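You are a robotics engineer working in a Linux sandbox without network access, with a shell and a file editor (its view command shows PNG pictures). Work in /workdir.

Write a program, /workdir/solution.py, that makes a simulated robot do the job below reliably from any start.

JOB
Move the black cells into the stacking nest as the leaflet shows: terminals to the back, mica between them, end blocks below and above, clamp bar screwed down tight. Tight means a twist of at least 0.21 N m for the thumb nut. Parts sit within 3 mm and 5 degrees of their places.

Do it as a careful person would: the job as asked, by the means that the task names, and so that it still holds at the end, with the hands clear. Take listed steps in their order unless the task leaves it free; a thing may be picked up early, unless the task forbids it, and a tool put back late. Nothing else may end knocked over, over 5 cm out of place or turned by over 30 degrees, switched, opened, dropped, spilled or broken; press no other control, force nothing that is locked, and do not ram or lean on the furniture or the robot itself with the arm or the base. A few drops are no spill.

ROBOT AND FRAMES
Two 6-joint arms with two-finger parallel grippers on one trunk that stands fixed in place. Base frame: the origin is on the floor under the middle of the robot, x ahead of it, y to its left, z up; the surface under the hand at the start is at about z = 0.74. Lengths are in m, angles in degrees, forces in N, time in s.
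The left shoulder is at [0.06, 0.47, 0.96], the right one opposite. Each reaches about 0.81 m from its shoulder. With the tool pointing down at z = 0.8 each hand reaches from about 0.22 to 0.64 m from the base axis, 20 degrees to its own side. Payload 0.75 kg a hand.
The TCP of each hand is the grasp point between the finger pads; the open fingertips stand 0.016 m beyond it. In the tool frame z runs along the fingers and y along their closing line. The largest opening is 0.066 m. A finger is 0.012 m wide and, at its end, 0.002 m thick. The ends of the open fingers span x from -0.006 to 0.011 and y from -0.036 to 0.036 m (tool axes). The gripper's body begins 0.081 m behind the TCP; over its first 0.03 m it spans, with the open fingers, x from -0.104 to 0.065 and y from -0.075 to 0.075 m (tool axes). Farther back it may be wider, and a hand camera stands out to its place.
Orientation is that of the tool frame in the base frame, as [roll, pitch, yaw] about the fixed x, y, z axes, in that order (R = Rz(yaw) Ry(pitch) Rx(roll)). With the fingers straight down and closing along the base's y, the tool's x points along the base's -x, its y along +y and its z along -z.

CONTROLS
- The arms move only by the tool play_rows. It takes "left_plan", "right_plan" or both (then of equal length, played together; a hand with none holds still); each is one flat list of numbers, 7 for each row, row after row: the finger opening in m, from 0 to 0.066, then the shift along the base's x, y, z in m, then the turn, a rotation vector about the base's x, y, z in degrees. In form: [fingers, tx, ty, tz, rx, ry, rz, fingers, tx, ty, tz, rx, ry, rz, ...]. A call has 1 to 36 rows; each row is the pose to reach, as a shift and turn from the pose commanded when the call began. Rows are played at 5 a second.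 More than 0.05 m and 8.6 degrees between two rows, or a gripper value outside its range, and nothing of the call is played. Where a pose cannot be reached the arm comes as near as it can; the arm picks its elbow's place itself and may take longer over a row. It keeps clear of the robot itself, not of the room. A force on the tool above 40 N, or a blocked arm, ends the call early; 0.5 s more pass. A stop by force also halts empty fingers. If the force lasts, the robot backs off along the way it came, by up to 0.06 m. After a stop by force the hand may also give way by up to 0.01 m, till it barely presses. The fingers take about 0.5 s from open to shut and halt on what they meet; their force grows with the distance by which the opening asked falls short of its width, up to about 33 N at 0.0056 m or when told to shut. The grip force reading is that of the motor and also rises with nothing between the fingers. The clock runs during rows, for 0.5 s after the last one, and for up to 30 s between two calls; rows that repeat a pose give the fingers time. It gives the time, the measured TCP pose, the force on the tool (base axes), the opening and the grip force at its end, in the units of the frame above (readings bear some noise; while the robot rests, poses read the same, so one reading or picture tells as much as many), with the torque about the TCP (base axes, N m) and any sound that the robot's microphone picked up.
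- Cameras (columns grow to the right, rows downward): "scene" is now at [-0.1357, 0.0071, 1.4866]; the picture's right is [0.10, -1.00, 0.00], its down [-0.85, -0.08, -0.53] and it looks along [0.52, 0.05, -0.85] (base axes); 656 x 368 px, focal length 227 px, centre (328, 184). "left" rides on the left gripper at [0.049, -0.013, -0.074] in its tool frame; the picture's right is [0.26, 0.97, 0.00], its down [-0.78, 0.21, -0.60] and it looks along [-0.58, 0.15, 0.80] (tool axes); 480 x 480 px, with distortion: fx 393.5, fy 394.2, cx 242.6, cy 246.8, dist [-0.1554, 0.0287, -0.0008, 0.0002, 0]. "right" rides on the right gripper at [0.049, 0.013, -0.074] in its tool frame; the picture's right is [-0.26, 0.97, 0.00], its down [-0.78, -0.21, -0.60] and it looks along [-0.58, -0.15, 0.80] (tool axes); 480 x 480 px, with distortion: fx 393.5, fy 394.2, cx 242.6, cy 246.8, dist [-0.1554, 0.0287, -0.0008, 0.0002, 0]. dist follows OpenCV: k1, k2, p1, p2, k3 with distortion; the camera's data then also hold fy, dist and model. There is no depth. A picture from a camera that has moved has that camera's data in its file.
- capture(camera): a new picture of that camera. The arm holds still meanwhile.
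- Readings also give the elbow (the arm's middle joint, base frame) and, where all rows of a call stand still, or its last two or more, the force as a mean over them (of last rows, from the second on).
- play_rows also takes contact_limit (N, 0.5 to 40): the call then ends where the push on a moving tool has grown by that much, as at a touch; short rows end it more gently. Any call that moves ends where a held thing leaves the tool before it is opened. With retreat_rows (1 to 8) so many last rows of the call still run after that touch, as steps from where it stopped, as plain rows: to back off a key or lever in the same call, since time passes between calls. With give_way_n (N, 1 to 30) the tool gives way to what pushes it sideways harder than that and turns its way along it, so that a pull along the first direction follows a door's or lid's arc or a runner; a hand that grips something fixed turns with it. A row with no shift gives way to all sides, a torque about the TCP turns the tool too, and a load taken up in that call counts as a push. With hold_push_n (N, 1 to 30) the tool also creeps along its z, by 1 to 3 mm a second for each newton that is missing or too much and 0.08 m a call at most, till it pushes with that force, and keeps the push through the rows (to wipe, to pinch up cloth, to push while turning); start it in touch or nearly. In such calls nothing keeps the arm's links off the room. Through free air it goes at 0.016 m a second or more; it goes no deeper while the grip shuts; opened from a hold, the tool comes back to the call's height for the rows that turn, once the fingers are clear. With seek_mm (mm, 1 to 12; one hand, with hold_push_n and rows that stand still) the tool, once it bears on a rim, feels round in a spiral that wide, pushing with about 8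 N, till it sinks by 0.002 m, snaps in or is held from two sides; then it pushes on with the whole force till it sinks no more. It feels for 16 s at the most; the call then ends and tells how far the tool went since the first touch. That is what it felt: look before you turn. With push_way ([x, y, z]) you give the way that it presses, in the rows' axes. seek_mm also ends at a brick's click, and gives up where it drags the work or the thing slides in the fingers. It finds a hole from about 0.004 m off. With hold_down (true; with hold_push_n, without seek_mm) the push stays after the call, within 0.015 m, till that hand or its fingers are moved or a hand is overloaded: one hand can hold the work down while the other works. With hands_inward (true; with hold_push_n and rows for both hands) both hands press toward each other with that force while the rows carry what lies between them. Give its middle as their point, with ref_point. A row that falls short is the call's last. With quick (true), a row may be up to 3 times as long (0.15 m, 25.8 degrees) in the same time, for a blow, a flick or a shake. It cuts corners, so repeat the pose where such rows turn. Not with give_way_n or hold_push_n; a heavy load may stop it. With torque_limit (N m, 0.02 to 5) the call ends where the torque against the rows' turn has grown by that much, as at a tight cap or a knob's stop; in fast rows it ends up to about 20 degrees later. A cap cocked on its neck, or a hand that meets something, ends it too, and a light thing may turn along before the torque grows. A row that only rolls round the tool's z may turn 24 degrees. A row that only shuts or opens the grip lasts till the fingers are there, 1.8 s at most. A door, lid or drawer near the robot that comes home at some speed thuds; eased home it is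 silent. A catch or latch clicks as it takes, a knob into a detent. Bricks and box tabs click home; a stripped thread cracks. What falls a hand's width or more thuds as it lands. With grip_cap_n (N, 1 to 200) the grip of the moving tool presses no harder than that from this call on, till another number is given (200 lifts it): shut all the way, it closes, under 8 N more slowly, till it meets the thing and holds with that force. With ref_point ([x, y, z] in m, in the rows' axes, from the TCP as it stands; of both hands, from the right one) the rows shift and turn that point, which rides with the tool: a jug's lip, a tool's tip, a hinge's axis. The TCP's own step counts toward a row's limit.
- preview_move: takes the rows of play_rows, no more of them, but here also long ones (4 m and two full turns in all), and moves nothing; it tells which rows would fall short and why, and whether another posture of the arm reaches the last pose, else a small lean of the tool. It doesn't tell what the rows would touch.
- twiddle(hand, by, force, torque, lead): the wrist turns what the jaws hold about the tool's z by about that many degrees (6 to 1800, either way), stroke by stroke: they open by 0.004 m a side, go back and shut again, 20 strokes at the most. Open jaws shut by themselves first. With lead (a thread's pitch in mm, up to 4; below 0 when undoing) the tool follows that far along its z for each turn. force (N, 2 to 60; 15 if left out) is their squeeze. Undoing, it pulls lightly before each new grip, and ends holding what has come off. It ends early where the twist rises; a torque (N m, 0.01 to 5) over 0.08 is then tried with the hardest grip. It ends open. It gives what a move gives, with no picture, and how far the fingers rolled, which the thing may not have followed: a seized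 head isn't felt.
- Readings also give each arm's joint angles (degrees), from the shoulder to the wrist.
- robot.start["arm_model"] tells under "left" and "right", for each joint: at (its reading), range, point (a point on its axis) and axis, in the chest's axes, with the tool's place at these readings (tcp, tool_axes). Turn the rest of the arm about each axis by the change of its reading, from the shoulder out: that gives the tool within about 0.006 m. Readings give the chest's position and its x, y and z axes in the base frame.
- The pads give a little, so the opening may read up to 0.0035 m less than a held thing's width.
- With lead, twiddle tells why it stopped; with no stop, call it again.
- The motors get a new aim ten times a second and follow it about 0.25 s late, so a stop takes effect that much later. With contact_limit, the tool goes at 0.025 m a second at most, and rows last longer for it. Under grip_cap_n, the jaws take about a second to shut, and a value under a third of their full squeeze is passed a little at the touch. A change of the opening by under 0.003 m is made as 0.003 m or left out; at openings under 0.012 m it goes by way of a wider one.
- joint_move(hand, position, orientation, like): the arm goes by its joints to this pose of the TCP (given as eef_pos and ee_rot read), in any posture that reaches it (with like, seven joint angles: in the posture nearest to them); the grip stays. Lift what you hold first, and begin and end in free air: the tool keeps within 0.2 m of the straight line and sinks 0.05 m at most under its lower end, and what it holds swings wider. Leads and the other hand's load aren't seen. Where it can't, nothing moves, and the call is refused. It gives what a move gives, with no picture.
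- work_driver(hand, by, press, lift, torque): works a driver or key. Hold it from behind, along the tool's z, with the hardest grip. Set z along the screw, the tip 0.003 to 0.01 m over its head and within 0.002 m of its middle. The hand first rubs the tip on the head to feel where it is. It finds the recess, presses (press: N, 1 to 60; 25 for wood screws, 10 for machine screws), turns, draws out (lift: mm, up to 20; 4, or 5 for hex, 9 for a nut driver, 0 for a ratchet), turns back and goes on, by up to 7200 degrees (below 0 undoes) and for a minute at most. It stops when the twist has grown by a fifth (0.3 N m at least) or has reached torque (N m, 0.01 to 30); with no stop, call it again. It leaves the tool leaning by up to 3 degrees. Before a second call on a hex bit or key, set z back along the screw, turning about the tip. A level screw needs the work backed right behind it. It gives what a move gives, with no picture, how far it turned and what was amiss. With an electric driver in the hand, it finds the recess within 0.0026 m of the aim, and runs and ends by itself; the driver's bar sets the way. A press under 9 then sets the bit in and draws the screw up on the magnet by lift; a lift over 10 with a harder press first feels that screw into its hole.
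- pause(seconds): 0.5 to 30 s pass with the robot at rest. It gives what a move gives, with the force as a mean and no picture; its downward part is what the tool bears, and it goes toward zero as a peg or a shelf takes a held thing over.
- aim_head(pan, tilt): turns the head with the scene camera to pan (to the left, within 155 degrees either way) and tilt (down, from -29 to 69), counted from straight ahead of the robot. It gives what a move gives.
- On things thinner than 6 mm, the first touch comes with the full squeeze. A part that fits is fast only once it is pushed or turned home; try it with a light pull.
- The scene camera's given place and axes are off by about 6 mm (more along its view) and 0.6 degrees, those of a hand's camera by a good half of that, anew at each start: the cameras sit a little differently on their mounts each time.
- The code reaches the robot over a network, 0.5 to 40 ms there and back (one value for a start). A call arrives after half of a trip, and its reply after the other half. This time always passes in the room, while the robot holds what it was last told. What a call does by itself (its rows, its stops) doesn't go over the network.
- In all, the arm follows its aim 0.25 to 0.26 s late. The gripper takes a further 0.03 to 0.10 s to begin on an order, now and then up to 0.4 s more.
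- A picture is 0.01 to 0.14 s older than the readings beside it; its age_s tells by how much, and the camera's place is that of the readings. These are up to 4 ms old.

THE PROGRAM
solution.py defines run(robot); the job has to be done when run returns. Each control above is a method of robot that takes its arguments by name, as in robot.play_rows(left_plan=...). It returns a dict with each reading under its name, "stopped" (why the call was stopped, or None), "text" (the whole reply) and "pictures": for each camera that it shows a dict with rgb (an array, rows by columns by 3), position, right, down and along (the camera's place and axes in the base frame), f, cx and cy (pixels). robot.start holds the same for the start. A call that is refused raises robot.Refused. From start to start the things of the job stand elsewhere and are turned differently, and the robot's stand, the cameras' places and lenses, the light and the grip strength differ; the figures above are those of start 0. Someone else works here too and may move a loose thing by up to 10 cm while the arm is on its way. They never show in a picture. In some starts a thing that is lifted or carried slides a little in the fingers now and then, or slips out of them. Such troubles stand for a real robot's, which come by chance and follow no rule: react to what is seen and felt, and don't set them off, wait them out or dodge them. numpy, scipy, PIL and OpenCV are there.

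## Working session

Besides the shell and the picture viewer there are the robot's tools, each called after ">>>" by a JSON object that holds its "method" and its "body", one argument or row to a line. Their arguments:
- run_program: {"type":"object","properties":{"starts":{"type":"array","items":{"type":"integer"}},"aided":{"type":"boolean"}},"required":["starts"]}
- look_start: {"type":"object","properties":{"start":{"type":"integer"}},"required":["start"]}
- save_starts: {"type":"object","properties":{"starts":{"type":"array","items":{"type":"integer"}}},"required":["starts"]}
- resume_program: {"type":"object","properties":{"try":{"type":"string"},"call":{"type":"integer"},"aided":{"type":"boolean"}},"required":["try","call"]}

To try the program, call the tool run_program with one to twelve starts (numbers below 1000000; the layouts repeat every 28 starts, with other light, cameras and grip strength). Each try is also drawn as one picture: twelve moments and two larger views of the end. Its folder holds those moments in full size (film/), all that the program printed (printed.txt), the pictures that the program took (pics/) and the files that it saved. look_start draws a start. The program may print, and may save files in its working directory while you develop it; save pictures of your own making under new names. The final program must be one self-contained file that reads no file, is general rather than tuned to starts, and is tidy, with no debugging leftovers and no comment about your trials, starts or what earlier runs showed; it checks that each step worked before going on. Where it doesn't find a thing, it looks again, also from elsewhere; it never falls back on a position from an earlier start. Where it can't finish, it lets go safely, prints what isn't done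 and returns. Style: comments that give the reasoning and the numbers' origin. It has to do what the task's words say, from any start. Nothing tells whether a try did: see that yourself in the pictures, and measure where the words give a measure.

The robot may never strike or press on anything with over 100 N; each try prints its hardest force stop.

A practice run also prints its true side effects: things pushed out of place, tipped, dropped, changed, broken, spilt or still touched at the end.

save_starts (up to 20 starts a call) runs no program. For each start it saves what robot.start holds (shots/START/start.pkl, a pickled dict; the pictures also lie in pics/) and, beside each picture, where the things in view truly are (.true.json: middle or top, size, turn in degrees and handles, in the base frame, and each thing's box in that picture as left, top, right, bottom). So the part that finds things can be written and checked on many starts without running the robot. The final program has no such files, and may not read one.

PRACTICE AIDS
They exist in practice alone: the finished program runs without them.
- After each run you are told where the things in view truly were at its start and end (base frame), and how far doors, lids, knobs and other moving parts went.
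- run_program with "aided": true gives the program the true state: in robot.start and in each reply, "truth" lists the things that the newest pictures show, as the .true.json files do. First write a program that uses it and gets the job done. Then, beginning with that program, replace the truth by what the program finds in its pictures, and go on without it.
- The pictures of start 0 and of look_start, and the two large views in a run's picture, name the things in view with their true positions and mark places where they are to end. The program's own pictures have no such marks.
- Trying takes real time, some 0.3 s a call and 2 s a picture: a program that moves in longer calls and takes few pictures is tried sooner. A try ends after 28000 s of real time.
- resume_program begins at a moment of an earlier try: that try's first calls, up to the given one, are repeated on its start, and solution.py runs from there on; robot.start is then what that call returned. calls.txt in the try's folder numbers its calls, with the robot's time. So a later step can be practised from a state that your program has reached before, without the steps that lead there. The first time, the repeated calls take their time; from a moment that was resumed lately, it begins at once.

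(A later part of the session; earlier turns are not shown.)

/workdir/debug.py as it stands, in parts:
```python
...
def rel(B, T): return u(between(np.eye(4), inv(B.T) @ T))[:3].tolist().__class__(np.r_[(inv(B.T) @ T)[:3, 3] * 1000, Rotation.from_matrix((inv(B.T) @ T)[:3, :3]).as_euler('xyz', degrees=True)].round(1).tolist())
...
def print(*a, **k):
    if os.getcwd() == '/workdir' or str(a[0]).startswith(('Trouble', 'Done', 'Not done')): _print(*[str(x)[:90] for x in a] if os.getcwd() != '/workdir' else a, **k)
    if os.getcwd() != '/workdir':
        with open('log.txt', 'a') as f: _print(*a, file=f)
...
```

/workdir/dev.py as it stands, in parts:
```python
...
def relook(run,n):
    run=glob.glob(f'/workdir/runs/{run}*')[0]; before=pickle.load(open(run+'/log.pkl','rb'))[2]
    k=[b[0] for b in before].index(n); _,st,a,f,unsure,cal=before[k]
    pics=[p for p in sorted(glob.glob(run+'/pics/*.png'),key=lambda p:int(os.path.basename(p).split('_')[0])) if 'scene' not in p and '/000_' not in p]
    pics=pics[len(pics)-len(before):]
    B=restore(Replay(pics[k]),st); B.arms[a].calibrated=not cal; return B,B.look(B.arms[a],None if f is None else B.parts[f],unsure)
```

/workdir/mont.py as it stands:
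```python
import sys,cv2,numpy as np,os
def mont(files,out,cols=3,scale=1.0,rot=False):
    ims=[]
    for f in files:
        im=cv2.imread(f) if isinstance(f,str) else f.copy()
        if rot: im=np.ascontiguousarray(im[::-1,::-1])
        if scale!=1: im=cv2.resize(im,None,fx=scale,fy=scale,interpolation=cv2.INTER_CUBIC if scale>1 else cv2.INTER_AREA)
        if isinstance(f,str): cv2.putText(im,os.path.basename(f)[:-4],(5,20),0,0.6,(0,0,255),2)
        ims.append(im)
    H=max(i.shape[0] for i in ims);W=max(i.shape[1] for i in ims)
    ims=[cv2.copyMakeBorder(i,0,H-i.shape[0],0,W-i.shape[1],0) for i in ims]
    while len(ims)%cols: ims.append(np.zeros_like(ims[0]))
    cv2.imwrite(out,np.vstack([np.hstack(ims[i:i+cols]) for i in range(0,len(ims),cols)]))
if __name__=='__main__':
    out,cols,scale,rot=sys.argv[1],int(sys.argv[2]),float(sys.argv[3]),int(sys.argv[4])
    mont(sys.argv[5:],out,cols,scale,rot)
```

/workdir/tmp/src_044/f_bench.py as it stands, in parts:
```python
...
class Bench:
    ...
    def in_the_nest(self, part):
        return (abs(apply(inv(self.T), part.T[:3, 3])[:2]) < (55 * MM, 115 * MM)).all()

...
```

View /workdir/runs/044_start178/v094.jpg

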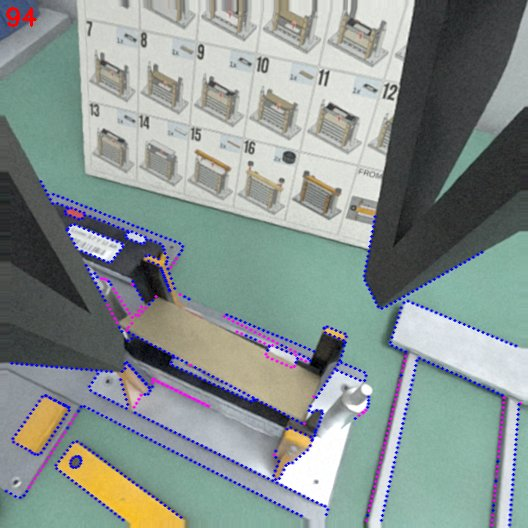

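```bash
cd /workdir; cat debug.py; cat src/b_vision.py
```

```text
# ---- development aids (not part of the final program) ----
import pickle, time, os
np.set_printoptions(linewidth=200, suppress=True, precision=1)
LOG, SHOTS, SLID, RESUME, VERBOSE = [], [], [], None, False
def STOP(B): return max(a.reply['t'] for a in B.arms) > 3600
KIND = {'black cell': 'cell', 'mica strip': 'mica', 'end block': 'block', 'clamp bar': 'bar', 'thumb nut': 'nut'}
def truthpose(t):
    T = pose(t['centre']) @ turn('z', t['yaw'] + 90)
    if t['name'] == 'black cell': T = T @ shift(x=-0.002)
    if t['name'] == 'mica strip': T[2, 3] += 0.0005
    return T
def overlay(v, sc=1.0, gamma=0.7):
    im = (255 * (np.clip(v.picture.rgb[:, :, ::-1], 0, 255) / 255) ** gamma).astype(np.uint8)
    im = cv2.resize(im, None, fx=sc, fy=sc, interpolation=cv2.INTER_CUBIC)
    m = v.outlines(step=5.0)
    if len(m['uv']):
        tg, sure = v.find_edges(m, 3); ok = (np.linalg.norm(tg - m['uv'], axis=1) < 1.5) & (sure > 0.15)
        for p, o in zip((m['uv'] + .5) * sc - .5, ok): cv2.circle(im, (int(p[0] * 16), int(p[1] * 16)), 14, (255, 0, 0) if o else (255, 0, 255), -1, cv2.LINE_AA, 4)
    return np.ascontiguousarray(im[::-1, ::-1]) if v.picture.size[0] == v.picture.size[1] else im
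def u(step): return step / spread(1, 1)
def rel(B, T): return u(between(np.eye(4), inv(B.T) @ T))[:3].tolist().__class__(np.r_[(inv(B.T) @ T)[:3, 3] * 1000, Rotation.from_matrix((inv(B.T) @ T)[:3, :3]).as_euler('xyz', degrees=True)].round(1).tolist())
def describe(T, tool):
    G = inv(T) @ tool; a = Rotation.from_matrix(G[:3, :3] @ np.array([[0, 1, 0], [1, 0, 0], [0, 0, -1.]])).as_euler('xyz', degrees=True); tip = apply(G, TIP) * 1000
    return f'lean{-a[0]:.1f} tilt{a[1]:.1f} yaw{a[2]:.1f} x{tip[0]:.1f} al{tip[1]:.1f} d{tip[2]:.1f}'
def force(arm): return f"F{arm.reply[arm.name + '_contact_force']} T{arm.reply[arm.name + '_torque']} {arm.reply['stopped'] or ''}"
_print = print
def print(*a, **k):
    if os.getcwd() == '/workdir' or str(a[0]).startswith(('Trouble', 'Done', 'Not done')): _print(*[str(x)[:90] for x in a] if os.getcwd() != '/workdir' else a, **k)
    if os.getcwd() != '/workdir':
        with open('log.txt', 'a') as f: _print(*a, file=f)
def say(*a): print('   ', *a, flush=True)
def debug_view(bench, arm, view, f):
    n = len(SHOTS); SHOTS.append(dict(arm=arm and arm.name, tool=view.tool, expected=view.expected, mount=view.mount, doubt=view.doubt, calls=getattr(bench.robot, 'calls', 0),
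                                      things=[(t.T, t.expected, t.sd, t.rides, t.seen, t.matched) for t in view.things]))
    fx = view.things[-1]
    print(f"  look{n} c{getattr(bench.robot, 'calls', 0)} {arm.name if arm else 'scene'} fix {fx.matched}/{fx.seen} d={u(between(view.expected, view.tool))}", *([f"| {f.matched}/{f.seen} d={u(between(f.expected, f.T))}"] if f else []))
    if os.getcwd() == '/workdir': return
    im = overlay(view); cv2.putText(im, str(n), (5, 25), 0, 0.8, (0, 0, 255), 2)
    cv2.imwrite(f'v{n:03d}.jpg', im, [cv2.IMWRITE_JPEG_QUALITY, 85])
def dump():
    pickle.dump((LOG, SHOTS, BEFORE), open('log.pkl', 'wb'))
class Counting:
    def __init__(s, robot): s.robot, s.calls, s.start, s.Refused = robot, 0, robot.start, robot.Refused; s.truth = []
    def __getattr__(s, name):
        if name.startswith('__'): raise AttributeError(name)
        def call(**kw):
            s.calls += 1; r = getattr(s.robot, name)(**kw); s.last = r
            if name == 'capture' and 'truth' in r:
                TT = r['truth']; TT = TT['things'] if isinstance(TT, dict) else TT
                s.truth = [t for t in s.truth if t['centre'] not in [o['centre'] for o in TT]] + TT
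            if 'sound' in r or 'heard' in r: print('  SOUND', r.get('sound'), r.get('heard'))
            return r
        return call
def state(B):
    strip = lambda o: {k: v for k, v in vars(o).items() if k not in ('robot', 'reply', 'held')}
    return pickle.dumps(dict(T=B.T, back=(B.backdrop.T, B.backdrop.half), calls=B.robot.calls, arms=[strip(a) for a in B.arms], held=[B.parts.index(a.held) if a.held else None for a in B.arms], parts=[vars(p) for p in B.parts]))
BEFORE = []
def debug_before(B, arm, focus, unsure, calibrate): BEFORE.append((len(SHOTS), state(B), B.arms.index(arm), focus and B.parts.index(focus), unsure, calibrate))
def checkpoint(B, tag):
    c = B.robot.calls
    open(f'ck{c}.pkl', 'wb').write(state(B)); dump()
    print(f'CHECKPOINT {tag} call {c} t={B.arms[0].reply.get("t")},{B.arms[1].reply.get("t")} cpu={time.process_time():.0f}', flush=True)
def restore(robot, path):
    d = pickle.loads(open(path, 'rb').read() if isinstance(path, str) else path); B = Bench.__new__(Bench); B.robot = robot; B.T = d['T']; B.backdrop = Boxes(*d['back']); robot.calls = d['calls']; robot.last = robot.start
    B.parts, B.arms = [], []
    for v in d['parts']: p = Part.__new__(Part); p.tried = []; vars(p).update(v); B.parts.append(p)
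    for v, h in zip(d['arms'], d['held']):
        a = Arm.__new__(Arm); a.calibrated = True; a.pictures = 2; vars(a).update(v); a.robot = robot; a.held = None if h is None else B.parts[h]; B.arms.append(a)
        if a.name + '_eef_pos' in robot.start: a.note(robot.start)
    return B
def setup(robot):
    B = Bench(robot); TT = robot.start['truth']; TT = TT['things'] if isinstance(TT, dict) else TT
    c = np.array([t['centre'] for t in TT if t['name'] == 'black cell']).mean(0)
    B.T = shift(round(c[0] + 0.007, 2), round(c[1] - 0.2935, 2), 0.74)
    B.parts = [Part(KIND[t['name']], truthpose(t), ROUGHLY) for t in TT]
    for p, t in zip(B.parts, TT):
        if t['tilt'] > 1: p.T = B.resting(p, p.T)
    return B


# ---------------------------------------------------------------------------
# Seeing: the known shapes are drawn into a picture and moved until their
# outlines lie on the picture's edges.
# ---------------------------------------------------------------------------
# Colour of each stuff as (log brightness, red against green, green against
# blue), see Picture.colour, and how much its brightness varies with the gloss.
STUFFS = {
    "unknown": ((5.0, 0.0, 0.0), 9.0),
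    "green": ((4.94, -0.90, 0.18), 0.20),
    "orange": ((5.04, 0.95, 1.60), 0.30),
    "bore": ((4.20, 0.95, 1.60), 0.20),
    "tan": ((5.25, 0.42, 0.36), 0.20),
    "black": ((3.95, 0.00, 0.00), 0.35),
    "finger": ((3.85, 0.00, 0.05), 0.20),
    "grey": ((4.80, 0.00, -0.06), 0.15),
    "metal": ((5.25, 0.00, -0.05), 0.30),
    "white": ((5.45, 0.00, 0.00), 0.15),
    "red": ((4.85, 2.90, 0.00), 0.25),
}
STUFF = {name: i for i, name in enumerate(STUFFS)}
COLOUR = np.array([c for c, _ in STUFFS.values()])
COLOUR_SD = np.array([(sd, 0.15 + sd * (sd > 1), 0.15 + sd * (sd > 1)) for _, sd in STUFFS.values()])


class Solid:
    """The convex hull of some points, of one stuff."""

    def __init__(self, points, stuff, outline=True):
        self.points = np.array(points, float)
        self.stuff = STUFF[stuff]
        self.outline = outline          # False: it only hides what is behind it
        hull = ConvexHull(self.points)
        _, first, face = np.unique(np.round(hull.equations, 5) + 0.0, axis=0, return_index=True,
                                   return_inverse=True)
        self.planes = hull.equations[first]
        edges = [(*np.delete(corners, k), face[i], face[j])
                 for i, corners in enumerate(hull.simplices)
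                 for k, j in enumerate(hull.neighbors[i]) if i < j and face[i] != face[j]]
        self.edges = np.array(edges)


def box(x, y, z, stuff, outline=True):
    """A box from ranges in mm."""
    return Solid(np.array(list(itertools.product(x, y, z))) * MM, stuff, outline)


def cylinder(x, y, radius, z, stuff, outline=True, sides=24):
    """An upright cylinder, in mm."""
    a = np.arange(sides) * 2 * np.pi / sides
    return Solid([(MM * (x + radius * np.cos(t)), MM * (y + radius * np.sin(t)), MM * h) for t in a for h in z],
                 stuff, outline)


class Thing:
    """Solids at a pose. With a spread the pose is fitted, else it is taken as known.

    The pose of a thing that rides with the camera is in the tool's frame."""

    def __init__(self, solids, T, sd=None, rides=False):
        self.solids, self.T, self.sd, self.rides = solids, T, sd, rides
        self.expected = T
        self.seen = self.matched = 0    # outline points in view, and those found on an edge
        self.sd_left = sd

    @property
    def share(self):
        """The share of its outline that was found; a few points alone count for little."""
        return self.matched / (self.seen + 5)


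class Picture:
    """A camera's picture, freed of its distortion."""

    def __init__(self, data):
        rgb = np.ascontiguousarray(data["rgb"])
        self.f, self.centre = data["f"], np.array([data["cx"], data["cy"]], float)
        self.valid = np.ones(rgb.shape[:2], bool)
        if "dist" in data:
            rim = 24                    # px that the corners move out
            K = np.array([[self.f, 0, data["cx"]], [0, data["fy"], data["cy"]], [0, 0, 1]])
            self.centre += rim
            flat = np.array([[self.f, 0, self.centre[0]], [0, self.f, self.centre[1]], [0, 0, 1]])
            size = (rgb.shape[1] + 2 * rim, rgb.shape[0] + 2 * rim)
            mx, my = cv2.initUndistortRectifyMap(K, np.array(data["dist"], float), None, flat, size, cv2.CV_32FC1)
            self.valid = (mx > 1) & (my > 1) & (mx < rgb.shape[1] - 2) & (my < rgb.shape[0] - 2)
            rgb = cv2.remap(rgb, mx, my, cv2.INTER_CUBIC, borderMode=cv2.BORDER_REPLICATE)
        self.rgb = rgb.astype(np.float32)
        self.size = np.array(rgb.shape[1::-1])
        R, G, B = cv2.split(cv2.GaussianBlur(self.rgb, (0, 0), 0.7))
        self.colour = cv2.merge([np.log((R + G + B) / 3 + 25), 6 * (R - G) / (R + G + 40), 3 * (G - B) / (G + B + 40)])
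        u, _, vt = np.linalg.svd(np.array([data["right"], data["down"], data["along"]], float).T)
        self.T = pose(data["position"], u @ vt)
        # Reaches are given for a hand's camera; the head's shows the bench about four times as coarsely.
        self.scale = 1.0 if "dist" in data else 0.25

    def stuffs(self):
        """The likeliest stuff at each pixel. The bench's green tells the light's strength and cast."""
        green = (self.colour[..., 1] < -0.45) & (abs(self.colour[..., 2] - 0.2) < 0.4) & (self.colour[..., 0] > 4.3)
        light = np.median(self.colour[green], 0) - COLOUR[STUFF["green"]] if green.sum() > 500 else 0
        plain = np.array([STUFF[name] for name in ("green", "orange", "tan", "black", "grey", "metal", "red")])
        return plain[np.argmin([(((self.colour - light - COLOUR[s]) / COLOUR_SD[s]) ** 2).sum(-1) for s in plain], 0)]

    def pixel(self, X):
        return X[..., :2] / np.maximum(X[..., 2:], 1e-3) * self.f + self.centre

    def ray(self, uv):
        uv = np.asarray(uv, float)
        return np.concatenate([(uv - self.centre) / self.f, np.ones(uv.shape[:-1] + (1,))], -1)

    def inside(self, uv):
        i = np.clip(np.round(uv), 0, self.size - 1).astype(int)
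        return ((uv > 1) & (uv < self.size - 2)).all(-1) & self.valid[i[..., 1], i[..., 0]]


def pick(image, uv):
    """The image's values at rows of points."""
    return cv2.remap(image, np.asarray(uv, np.float32), None, cv2.INTER_LINEAR, borderMode=cv2.BORDER_REPLICATE)


class View:
    """Things before a camera.

    tool is the pose that carries the camera, doubt its covariance, mount the camera's pose on it."""

    NEAR = 0.02                         # nothing is drawn nearer to the camera than this

    def __init__(self, picture, things, tool, mount, doubt):
        self.picture, self.things, self.tool, self.mount, self.doubt = picture, things, tool, mount, doubt
        self.expected = tool

    def relative(self, thing):
        return inv(self.mount) @ (thing.T if thing.rides else inv(self.tool) @ thing.T)

    def cast(self, uv):
        """Depth, stuff and thing (-1 for none) that the rays through these pixels meet first."""
        rays = self.picture.ray(uv)
        depth, stuff, owner = np.full(len(uv), 9.0), np.zeros(len(uv), int), np.full(len(uv), -1)
        for n, thing in enumerate(self.things):
            T = self.relative(thing)
            eye = inv(T)[:3, 3]
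            for solid in thing.solids:
                X = apply(T, solid.points)
                if X[:, 2].max() < self.NEAR:
                    continue
                some = np.arange(len(uv))
                if X[:, 2].min() > 0.002:
                    corners = self.picture.pixel(X)
                    lo, hi = corners.min(0), corners.max(0)
                    some = np.flatnonzero((uv[:, 0] > lo[0]) & (uv[:, 0] < hi[0])
                                          & (uv[:, 1] > lo[1]) & (uv[:, 1] < hi[1]))
                    if not len(some):
                        continue
                rate = rays[some] @ (T[:3, :3] @ solid.planes[:, :3].T) + 1e-12
                t = -(solid.planes[:, :3] @ eye + solid.planes[:, 3]) / rate
                enter, leave = np.where(rate < 0, t, 0).max(1), np.where(rate > 0, t, 9).min(1)
                hit = (enter < leave) & (enter < depth[some])
                depth[some[hit]], stuff[some[hit]], owner[some[hit]] = enter[hit], solid.stuff, n
        return depth, stuff, owner

    def outlines(self, step=5.0, only=None):
        """Points every step px along the visible borders between stuffs that differ clearly."""
        pic, ends, who = self.picture, [], []
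        step, clear = max(step * pic.scale, 2), max(2.5 * pic.scale, 1.5)
        for n, thing in enumerate(self.things):
            if only not in (None, thing):
                continue
            T = self.relative(thing)
            eye = inv(T)[:3, 3]
            for solid in thing.solids:
                if solid.outline:
                    facing = solid.planes[:, :3] @ eye + solid.planes[:, 3] > 0
                    e = np.flatnonzero(facing[solid.edges[:, 2]] | facing[solid.edges[:, 3]])
                    ends.append(apply(T, solid.points)[solid.edges[e, :2]])
                    who.append(np.full(len(e), n))
        ends, who = np.concatenate(ends), np.concatenate(who)
        # Cut each edge to the part that is in view.
        lo, hi = np.zeros(len(ends)), np.ones(len(ends))
        left, right = pic.ray([[0, 0], pic.size])
        for normal, offset in (((0, 0, 1), self.NEAR), ((1, 0, -left[0]), 0), ((-1, 0, right[0]), 0),
                               ((0, 1, -left[1]), 0), ((0, -1, right[1]), 0)):
            a, b = (ends @ np.array(normal, float) - offset).T
            t = a / (a - b + 1e-12)
            lo, hi = np.where(a < 0, np.maximum(lo, np.where(b < 0, 2, t)), lo), np.where(b < 0, np.minimum(hi, t), hi)
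        keep = lo < hi
        ends, who, lo, hi = ends[keep], who[keep], lo[keep, None], hi[keep, None]
        A, B = (ends[:, 0] + t * (ends[:, 1] - ends[:, 0]) for t in (lo, hi))
        along = pic.pixel(B) - pic.pixel(A)
        length = np.linalg.norm(along, axis=1) + 1e-9
        count = (length / step + 0.6).astype(int)
        i = np.repeat(np.arange(len(A)), count)
        s = (np.arange(len(i)) - np.repeat(np.cumsum(count) - count, count) + 0.5) / count[i]
        t = (s / B[i, 2] / (s / B[i, 2] + (1 - s) / A[i, 2]))[:, None]
        X, who = A[i] + t * (B[i] - A[i]), who[i]
        uv, normal = pic.pixel(X), (along[:, ::-1] * (1, -1) / length[:, None])[i]
        # A border counts where this edge makes it and both stuffs reach on for some pixels.
        offsets = np.array([0.15, -0.15, clear, -clear])[:, None, None]
        depth, stuff, owner = (v.reshape(4, -1) for v in self.cast((uv + offsets * normal).reshape(-1, 2)))
        nearest = depth[:2].min(0)
        mean, var = COLOUR[stuff[0]] - COLOUR[stuff[1]], COLOUR_SD[stuff[0]] ** 2 + COLOUR_SD[stuff[1]] ** 2
        # Where a part shows against the room, a close picture itself tells which change of colour to look for.
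        bare = np.array([thing.sd is not None for thing in self.things])[who] & (stuff[:2] == STUFF["unknown"]).any(0)
        if pic.scale == 1 and bare.any():
            sides = pick(pic.colour, uv[bare, None] + np.array([[5], [-5]]) * normal[bare, None])
            mean[bare], var[bare] = sides[:, 0] - sides[:, 1], 0.17 ** 2
        contrast = (mean ** 2 / var).sum(1)
        mine = np.where(depth[0] < depth[1], owner[0], owner[1]) == who
        good = ((abs(nearest - X[:, 2]) < 15 * MM) & mine & (stuff[0] == stuff[2]) & (stuff[1] == stuff[3])
                & (contrast > 1.5) & pic.inside(uv + 3 * normal) & pic.inside(uv - 3 * normal))
        poses = np.array([inv(self.relative(thing)) for thing in self.things])[who[good]]
        run = np.einsum("nij,nj->ni", poses[:, :3, :3], (B - A)[i[good]])
        return {"local": np.einsum("nij,nj->ni", poses[:, :3, :3], X[good]) + poses[:, :3, 3],
                "thing": who[good], "uv": uv[good], "normal": normal[good],
                "crosswise": abs(run[:, 1]) < 0.9 * np.linalg.norm(run, axis=1),
                "probe": (mean / var / np.maximum(contrast, 1e-9)[:, None])[good]}

    def find_edges(self, marks, reach):
        """For each outline point: where across it the expected change of colour is, and how sure that is."""
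        pic = self.picture
        s = np.arange(-reach - 3, reach + 3.1)
        line = marks["uv"][:, None] + s[:, None] * marks["normal"][:, None]
        level = np.einsum("nsc,nc->ns", pick(pic.colour, line), marks["probe"])
        jump = (level[:, 5:-1] - level[:, 1:-5] + 2 * (level[:, 4:-2] - level[:, 2:-4])) / 2.4
        peak = np.ones(jump.shape, bool)
        peak[:, 1:] &= jump[:, 1:] >= jump[:, :-1]
        peak[:, :-1] &= jump[:, :-1] >= jump[:, 1:]
        merit = np.minimum(jump, 0.9) * np.exp(-0.5 * (s[3:-3] / (0.9 * reach)) ** 2) * peak * pic.inside(line[:, 3:-3])
        best = merit.argmax(1)
        sure = np.clip((jump[np.arange(len(best)), best] - 0.08) / 0.35, 0, 1) * (merit.max(1) > 0)
        # To a fraction of a pixel: the share of either side's colour on a short line across the edge.
        across = s[3:-3][best][:, None] + np.linspace(-2.5, 2.5, 11)
        rgb = pick(pic.rgb, marks["uv"][:, None] + across[..., None] * marks["normal"][:, None])
        slope = np.einsum("nsc,nc->ns", np.diff(rgb, axis=1), rgb[:, -1] - rgb[:, 0])
        slope = np.maximum(slope - 0.3 * slope.max(1, keepdims=True), 0) + 1e-9
        found = (slope * (across[:, 1:] - 0.25)).sum(1) / slope.sum(1)
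        return marks["uv"] + found[:, None] * marks["normal"], sure

    def residuals(self, marks, target, free):
        """Distances (px) of the outline points from their edges, and their slopes by all free poses."""
        res, J = np.zeros(len(target)), np.zeros((len(target), 6 + 6 * len(free)))
        for n in np.unique(marks["thing"]):
            thing, m = self.things[n], marks["thing"] == n
            camera = self.mount if thing.rides else self.tool @ self.mount
            P = apply(thing.T, marks["local"][m])
            X, normal = apply(inv(camera), P), marks["normal"][m]
            res[m] = ((self.picture.pixel(X) - target[m]) * normal).sum(1)
            g = np.c_[normal, -(normal * X[:, :2]).sum(1) / X[:, 2]] * (self.picture.f / X[:, 2:]) @ camera[:3, :3].T
            if not thing.rides:
                J[m, :6] = -np.c_[g, np.cross(P - self.tool[:3, 3], g)]
            if n in free:
                k = 6 + 6 * free.index(n)
                J[m, k:k + 6] = np.c_[g, np.cross(P - thing.T[:3, 3], g)]
        return res, J

    def fit(self, only=None):
        """Move the tool and the free things, or only one thing, until the outlines lie on the edges."""
        free = [n for n, thing in enumerate(self.things) if thing.sd is not None and only in (None, thing)]
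        H = prior = block_diag(np.linalg.inv(self.doubt), *(np.diag(self.things[n].sd ** -2.0) for n in free))
        first = 6 if only else 0
        for reach in np.maximum(np.round(self.picture.scale * np.array([14, 9, 6, 4, 3])), 2):
            marks = self.outlines(only=only)
            if not len(marks["uv"]):
                break
            target, sure = self.find_edges(marks, reach)
            for scale in (0.6 * reach, 0.35 * reach, 0.25 * reach):
                res, J = self.residuals(marks, target, free)
                # Neighbouring points err together, so each counts as if it were good to 1.5 px only.
                weight = sure / (1 + (res / scale) ** 2) ** 2 / max(1.5, 0.4 * reach) ** 2
                off = np.concatenate([between(self.expected, self.tool)]
                                     + [between(self.things[n].expected, self.things[n].T) for n in free])
                H = J.T @ (weight[:, None] * J) + prior
                step = np.zeros(len(H))
                step[first:] = -np.linalg.solve(H[first:, first:], (J.T @ (weight * res) + prior @ off)[first:])
                self.tool = nudged(self.tool, step[:6])
                for k, n in enumerate(free):
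                    self.things[n].T = nudged(self.things[n].T, step[6 + 6 * k:12 + 6 * k])
            on_edge = (abs(self.residuals(marks, target, free)[0]) < 1.5) & (sure > 0.15)
            for n, thing in enumerate(self.things):
                if only in (None, thing):
                    thing.seen, thing.matched = (marks["thing"] == n).sum(), on_edge[marks["thing"] == n].sum()
        covariance = np.linalg.inv(H)
        self.doubt_left = covariance[:6, :6]
        for k, n in enumerate(free):
            self.things[n].sd_left = np.sqrt(np.diag(covariance))[6 + 6 * k:12 + 6 * k]
        return self

    def merit(self, thing=None):
        """What speaks for the view as it is drawn: the outline points on an edge less the others; thing's have to be close."""
        marks = self.outlines()
        if not len(marks["uv"]):
            return 0
        target, sure = self.find_edges(marks, max(round(4 * self.picture.scale), 2))
        near = np.array([1.5 if other is thing else max(3 * self.picture.scale, 1.5) for other in self.things])[marks["thing"]]
        return np.where((np.linalg.norm(target - marks["uv"], axis=1) < near) & (sure > 0.15), 1, -1).sum()

    def ends_fit(self, n, T):
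        """With thing n at this pose: the points of its crosswise outlines that are near an edge, less the others."""
        thing = self.things[n]
        self.things[n] = Thing(thing.solids, T, rides=thing.rides)
        marks = self.outlines(only=self.things[n])
        self.things[n] = thing
        if not marks["crosswise"].any():
            return 0
        sure = self.find_edges(marks, max(round(4 * self.picture.scale), 2))[1]
        return np.where(sure > 0.3, 1, -1)[marks["crosswise"]].sum()

    def best_shift(self, marks, reach, rolls, width):
        """The roll (degrees) and shift (px) in the picture that lay the outline points best on their edges."""
        soft = cv2.GaussianBlur(self.picture.colour, (0, 0), 0.5 * width)
        line = np.arange(-int(reach / width), int(reach / width) + 0.1) * width
        shifts = np.stack(np.meshgrid(line, line), -1).reshape(-1, 2)
        middle = marks["uv"].mean(0)
        best = (-np.inf, 0.0, np.zeros(2), middle)
        for roll in rolls:
            uv = (marks["uv"] - middle) @ turn("z", roll)[:2, :2].T + middle
            uv = uv[:, None] + shifts
            side = width * marks["normal"][:, None]
            jump = np.einsum("nsc,nc->ns", pick(soft, uv + side) - pick(soft, uv - side), marks["probe"])
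            merit = np.clip(jump, -0.3, 0.7).mean(0) - 0.03 * (shifts ** 2).sum(1) / reach ** 2
            if merit.max() > best[0]:
                best = (merit.max(), roll, shifts[merit.argmax()], middle)
        return best

    def search(self, reach, rolls=(0,), thing=None, width=3.0):
        """A coarse search that brings the tool, or else one thing, near enough for fit."""
        marks = self.outlines(10.0 if thing is None else 5.0, thing)
        index = [n for n, other in enumerate(self.things) if (other is thing if thing else not other.rides)]
        chosen = np.flatnonzero(np.isin(marks["thing"], index))
        if len(chosen) < 8:
            return 0.0
        marks = {key: value[chosen[::1 + len(chosen) // 400]] for key, value in marks.items()}
        merit, roll, move, middle = self.best_shift(marks, reach * self.picture.scale, rolls, max(width * self.picture.scale, 1.2))
        target = (marks["uv"] - middle) @ turn("z", roll)[:2, :2].T + middle + move
        free, prior = (index, np.diag(thing.sd ** -2.0)) if thing else ([], np.linalg.inv(self.doubt))
        for _ in range(3):
            parts = [self.residuals({**marks, "normal": np.tile(axis, (len(target), 1))}, target, free)
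                     for axis in np.eye(2)]
            res, J = np.concatenate([p[0] for p in parts]), np.concatenate([p[1] for p in parts])[:, -6:]
            off = between(thing.expected, thing.T) if thing else between(self.expected, self.tool)
            weight = 1 / len(target)
            step = -np.linalg.solve(weight * J.T @ J + prior, weight * J.T @ res + prior @ off)
            if thing:
                thing.T = nudged(thing.T, step)
            else:
                self.tool = nudged(self.tool, step)
        return merit
```

```bash
cd /workdir; cat > t20.py <<'E'
exec(open('dev.py').read())
VERBOSE=True
B,v=relook('044_start178',94)
for p in B.parts:
    if B.in_the_nest(p): print(p.kind,rel(B,p.T),p.seen,p.share)
E
python t20.py; ls -t *.jpg | head -3; ls runs/044_start178/pics | sed -n 180,200p
```

```text
         guess 30 66 752 [12.  -1.2  0.   0.3  0.3 -3.7]
         guess 55 77 797 [ 9.4 -0.2  2.7  5.3 21.3 -1.5]
  look0 c315 right fix 421/521 d=[ 0.1 -0.1 -0.5 -0.1  0.1  0.1] | 52/80 d=[ 9.  -0.6  3.1  5.8 21.8 -1.3]
cell [0.1, -0.1, 57.2, 0.3, -1.9, 0.5] 0 0.0
cell [0.7, 0.9, 39.1, 0.8, -0.1, -0.5] 12 0.0
cell [0.6, 0.7, 73.3, 0.5, -0.5, 0.1] 0 0.0
cell [0.2, 0.7, 90.8, -0.4, -2.2, -0.0] 34 0.7692307692307693
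mica [0.3, -0.5, 49.2, 0.2, -0.2, 0.0] 0 0.0
mica [0.7, 0.5, 66.3, 0.2, -0.0, -179.9] 0 0.0
mica [0.7, 0.3, 83.2, -0.2, -0.1, 0.1] 0 0.0
mica [9.0, -0.7, 102.1, 5.3, 19.3, -0.4] 80 0.611764705882353
block [0.4, -0.0, 27.3, 0.5, -0.1, 0.1] 0 0.0
1141_scene.png
1143_left.json
1143_left.png
1145_left.json
1145_left.png
1147_left.json
1147_left.png
1149_left.json
1149_left.png
1152_right.json
1152_right.png
1154_right.json
1154_right.png
1156_right.json
1156_right.png
1158_right.json
1158_right.png
115_right.json
115_right.png
118_right.json
118_right.pngls: cannot access '*.jpg': No such file or directory
```

```bash
cd /workdir; ls runs/044_start178/pics | grep -E "^(3[0-9][0-9])_.*png"; python - <<'E'
import cv2,numpy as np
import glob
ims=[]
for f in ['316_right','318_right','301_scene']:
    g=glob.glob(f'runs/044_start178/pics/{f}.png')
    if not g: continue
    im=cv2.imread(g[0])
    if 'scene' in f: im=cv2.resize(im[100:260,300:460],None,fx=5,fy=5,interpolation=cv2.INTER_CUBIC)
    else: im=cv2.resize(im[::-1,::-1][190:480,70:360],(800,800),interpolation=cv2.INTER_CUBIC)
    ims.append(im)
cv2.imwrite('tmp/a.png',np.hstack(ims))
E
```

```text
303_left.png
307_right.png
309_right.png
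313_right.png
316_right.png
318_right.png
320_right.png
325_right.png
328_right.png
330_right.png
334_right.png
341_scene.png
343_left.png
345_left.png
347_left.png
350_right.png
353_left.png
357_right.png
359_right.png
361_right.png
363_scene.png
365_left.png
367_left.png
369_left.png
371_left.png
375_right.png
377_right.png
379_right.png
381_right.png
383_right.png
387_right.png
392_right.png
394_right.png
397_right.png
399_right.png
```

View /workdir/tmp/a.png

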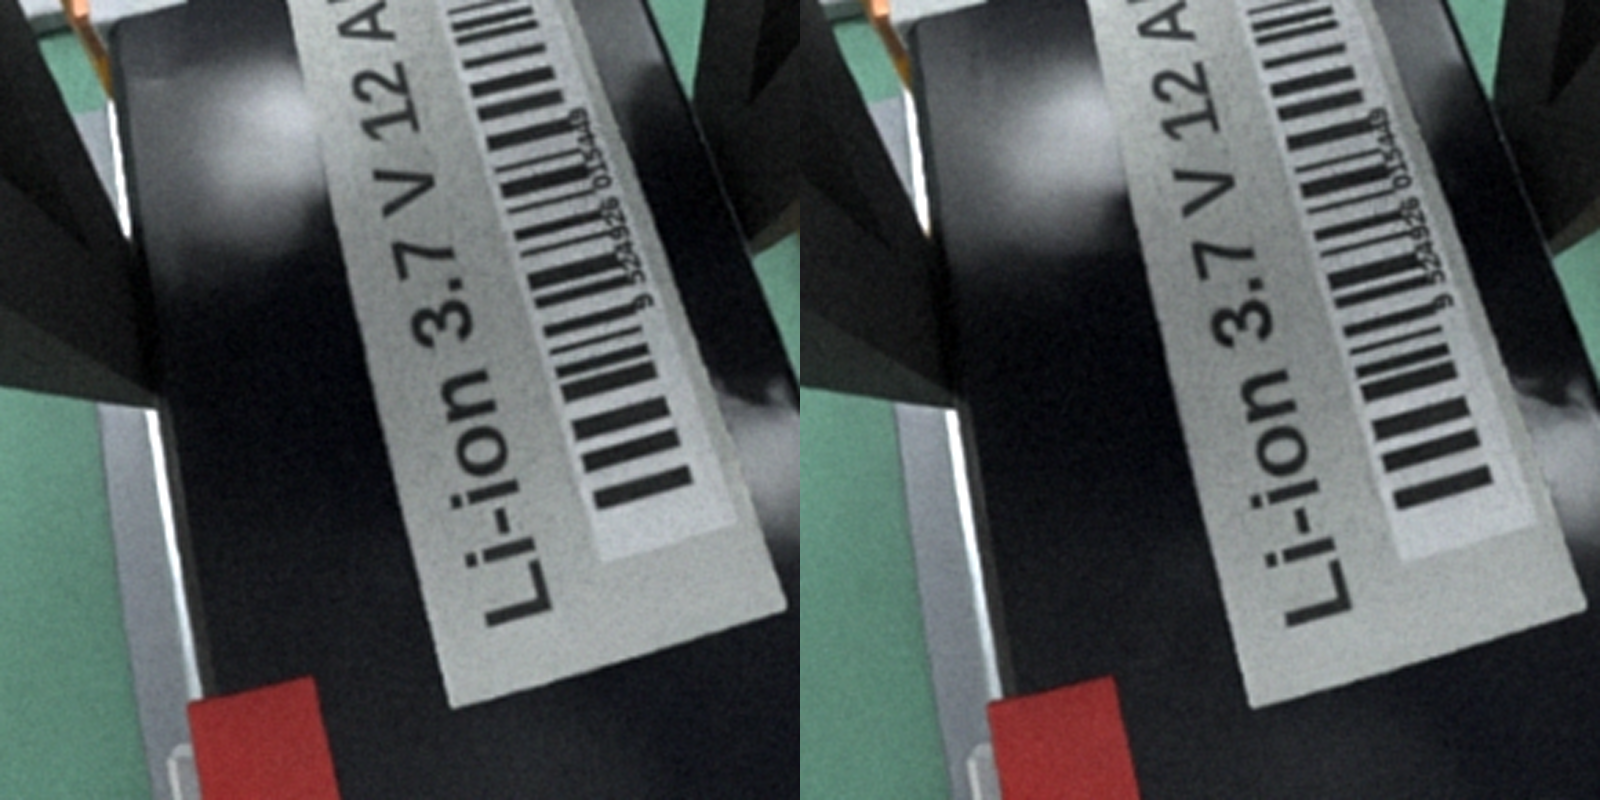

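```bash
cd /workdir; python - <<'E'
import cv2,numpy as np
import glob
ims=[]
for f in ['357_right','365_left','369_left','371_left']:
    im=cv2.imread(f'runs/044_start178/pics/{f}.png')[::-1,::-1]
    if f.startswith('357'): im=im[190:480,70:360]
    ims.append(cv2.resize(im,(720,720),interpolation=cv2.INTER_CUBIC))
cv2.imwrite('tmp/a.png',np.vstack([np.hstack(ims[:2]),np.hstack(ims[2:])]))
E
cat src/c_shapes.py; sed -n 1,83p src/a_head.py
```

```text
# ---------------------------------------------------------------------------
# Shapes, in mm, as measured in close pictures. The bench frame has its origin
# on the bench under the nest's middle, x to the back and y to the left. A part
# has its origin in its middle, x across it (a cell's terminals at +x), y along.
# ---------------------------------------------------------------------------
BENCH_Z = 0.74
NEST_FLOOR = 22 * MM
GUIDE_Y, GUIDE_TOP = 63.4 * MM, 151 * MM    # where the corner guides begin, and their height
STUD_Y, STUD_TOP = 97 * MM, 171 * MM
RAILS = (-160, -260, -335, -435)
POCKETS = [(x, y) for y in (207, 380) for x in (-97, -7, 83)]
SIZE = {kind: np.array(size) * MM for kind, size in {
    "block": (52, 148, 12), "cell": (52, 148, 14), "mica": (52, 148, 3), "bar": (24, 220, 12),
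    "nut": (30, 30, 18)}.items()}
STACK = ["block"] + ["cell", "mica"] * 5 + ["cell", "block"]


def fixture_solids():
    """Nest, feed plate with its pockets, and rails."""
    solids = [box((-69, 69), (-121, 123), (0, 8.6), "grey"), box((-152, 129), (123, 462), (0, 8.6), "grey"),
              box((-55, 55), (-117, 117), (8.6, 22.2), "metal")]
    for sx, sy in itertools.product((-1, 1), repeat=2):
        # A corner guide: two liners that leave 54 x 150 mm and flare at the top, a post and its gusset.
        side = [(x, y, z) for y in (63.4, 79.5) for x, z in ((27, 22), (32.2, 22), (32.2, 150.7), (30, 150.7), (27, 144))]
        end = [(x, y, z) for x in (16.4, 26.5) for y, z in ((74.7, 22), (79.8, 22), (79.8, 150.7), (77.6, 150.7), (74.7, 144))]
        post = list(itertools.product((32.2, 38.3), (63.5, 79.2), (22, 147.2)))
        gusset = [(x, y, z) for y in (69, 74) for x, z in ((38.3, 22), (53.8, 22), (38.3, 85))]
        solids += [Solid(np.array(points) * (sx, sy, 1) * MM, stuff)
                   for points, stuff in ((side, "black"), (end, "black"), (post, "orange"), (gusset, "orange"))]
    for y in (-96.9, 96.9):
        solids += [cylinder(0, y, 8.5, (22, 144.3), "metal"), cylinder(0, y, 3.7, (144.3, 171), "metal")]
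    for (x, y), s in itertools.product(POCKETS, (-1, 1)):
        solids += [box((x - 21.8, x + 21.2), (y + s * 52.8, y + s * 79.5), (8.6, 16), "orange"),
                   box((x - 21.8, x + 21.2), (y + s * 75.9, y + s * 79.5), (16, 20), "orange")]
    return solids + [box((-169.5, 144.5), (y - 4.5, y + 4.5), (0, 10), "metal") for y in RAILS]


FIXTURE = fixture_solids()
BENCH = [box((-220, 280), (-520, 520), (-30, -4), "green", False)]     # drawn low, so as not to hide a part fitted too low
SOLIDS = {
    "cell": [box((-26, 26), (-74, 74), (-7, 7), "black"), box((-18.4, 8.3), (-35.3, 35.3), (6, 7.1), "white"),
             box((17, 27), (30, 54), (-7, 7.1), "red"), box((17, 27), (-54, -30), (-7, 7.1), "white"),
             box((-26.2, -25), (-72, 72), (-5.5, 5.5), "grey")],
    "mica": [box((-26, 26), (-74, 74), (-1.5, 1.5), "tan")],
    "block": [box((-26, 26), (-74, 74), (-6, 6), "metal")],
    "bar": [box((-12, 12), (-110, 110), (-6, 6), "orange")]
           + [cylinder(0, y, 4.6, (5, 6.05), "bore", sides=12) for y in (-96.9, 96.9)],
    "nut": [cylinder(0, 0, 15, (-4.5, 9), "black"), cylinder(0, 0, 8.5, (-9, -4.5), "black")],
}


def finger_solids(opening):
    """The fingers in the tool's frame. They taper to their ends; farther up they only hide the view."""
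    end = [(x, y, 15.7) for x in (-1, 9) for y in (0, 1.5)]
    middle = [(-14.9, 3.6, -25), (-14.9, 19, -25), (17, 5, -25), (17, 19.6, -25)]
    root = [(x, y, -42) for x in (-21.5, 21.5) for y in (5, 26)] + [(x, y, -72) for x in (-19, 19) for y in (7, 26)]
    return [Solid((np.array(points) * MM + (0, opening / 2, 0)) * (1, s, 1), "finger", outline)
            for s in (-1, 1) for points, outline in ((end + middle, True), (middle + root, False))]
"""Stack six cells with mica and end blocks in the stacking nest and clamp them."""
import itertools

import cv2
import numpy as np
from scipy.linalg import block_diag
from scipy.ndimage import maximum_filter
from scipy.optimize import linprog
from scipy.spatial import ConvexHull
from scipy.spatial.transform import Rotation

# ---------------------------------------------------------------------------
# Poses are 4 x 4 matrices. Lengths are in m, angles in degrees.
# ---------------------------------------------------------------------------
MM = 0.001


def pose(p=(0, 0, 0), R=None):
    T = np.eye(4)
    T[:3, 3] = p
    if R is not None:
        T[:3, :3] = R
    return T


def shift(x=0.0, y=0.0, z=0.0):
    return pose((x, y, z))


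def turn(axis, degrees):
    c, s = np.cos(np.radians(degrees)), np.sin(np.radians(degrees))
    i, j = {"x": (1, 2), "y": (2, 0), "z": (0, 1)}[axis]
    T = np.eye(4)
    T[i, i], T[i, j], T[j, i], T[j, j] = c, -s, s, c
    return T


def inv(T):
    return pose(-T[:3, :3].T @ T[:3, 3], T[:3, :3].T)


def apply(T, points):
    return np.asarray(points, float) @ T[:3, :3].T + T[:3, 3]


def nudged(T, step):
    """T shifted by step[:3] and turned about its own origin by step[3:] (rad, outer axes)."""
    return pose(T[:3, 3] + step[:3], cv2.Rodrigues(np.array(step[3:], float))[0] @ T[:3, :3])


def between(A, B):
    """The step for which nudged(A, step) is B."""
    return np.r_[B[:3, 3] - A[:3, 3], Rotation.from_matrix(B[:3, :3] @ A[:3, :3].T).as_rotvec()]


def about(point, T):
    """The motion T, made about a point in place of the origin."""
    return pose(point) @ T @ pose(-np.asarray(point))


def bearing(way):
    return np.degrees(np.arctan2(way[1], way[0]))


def heading(T):
    return bearing(T[:, 0])


def upright(T):
    return pose(T[:3, 3]) @ turn("z", heading(T))


def wrap(degrees, period=360.0):
    return (degrees + period / 2) % period - period / 2


def spread(mm, degrees):
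    """Standard deviations of a pose, as a step."""
    return np.r_[np.broadcast_to(mm, 3) * MM, np.radians(np.broadcast_to(degrees, 3))]


def raised(T, height):
    return shift(z=height) @ T
```

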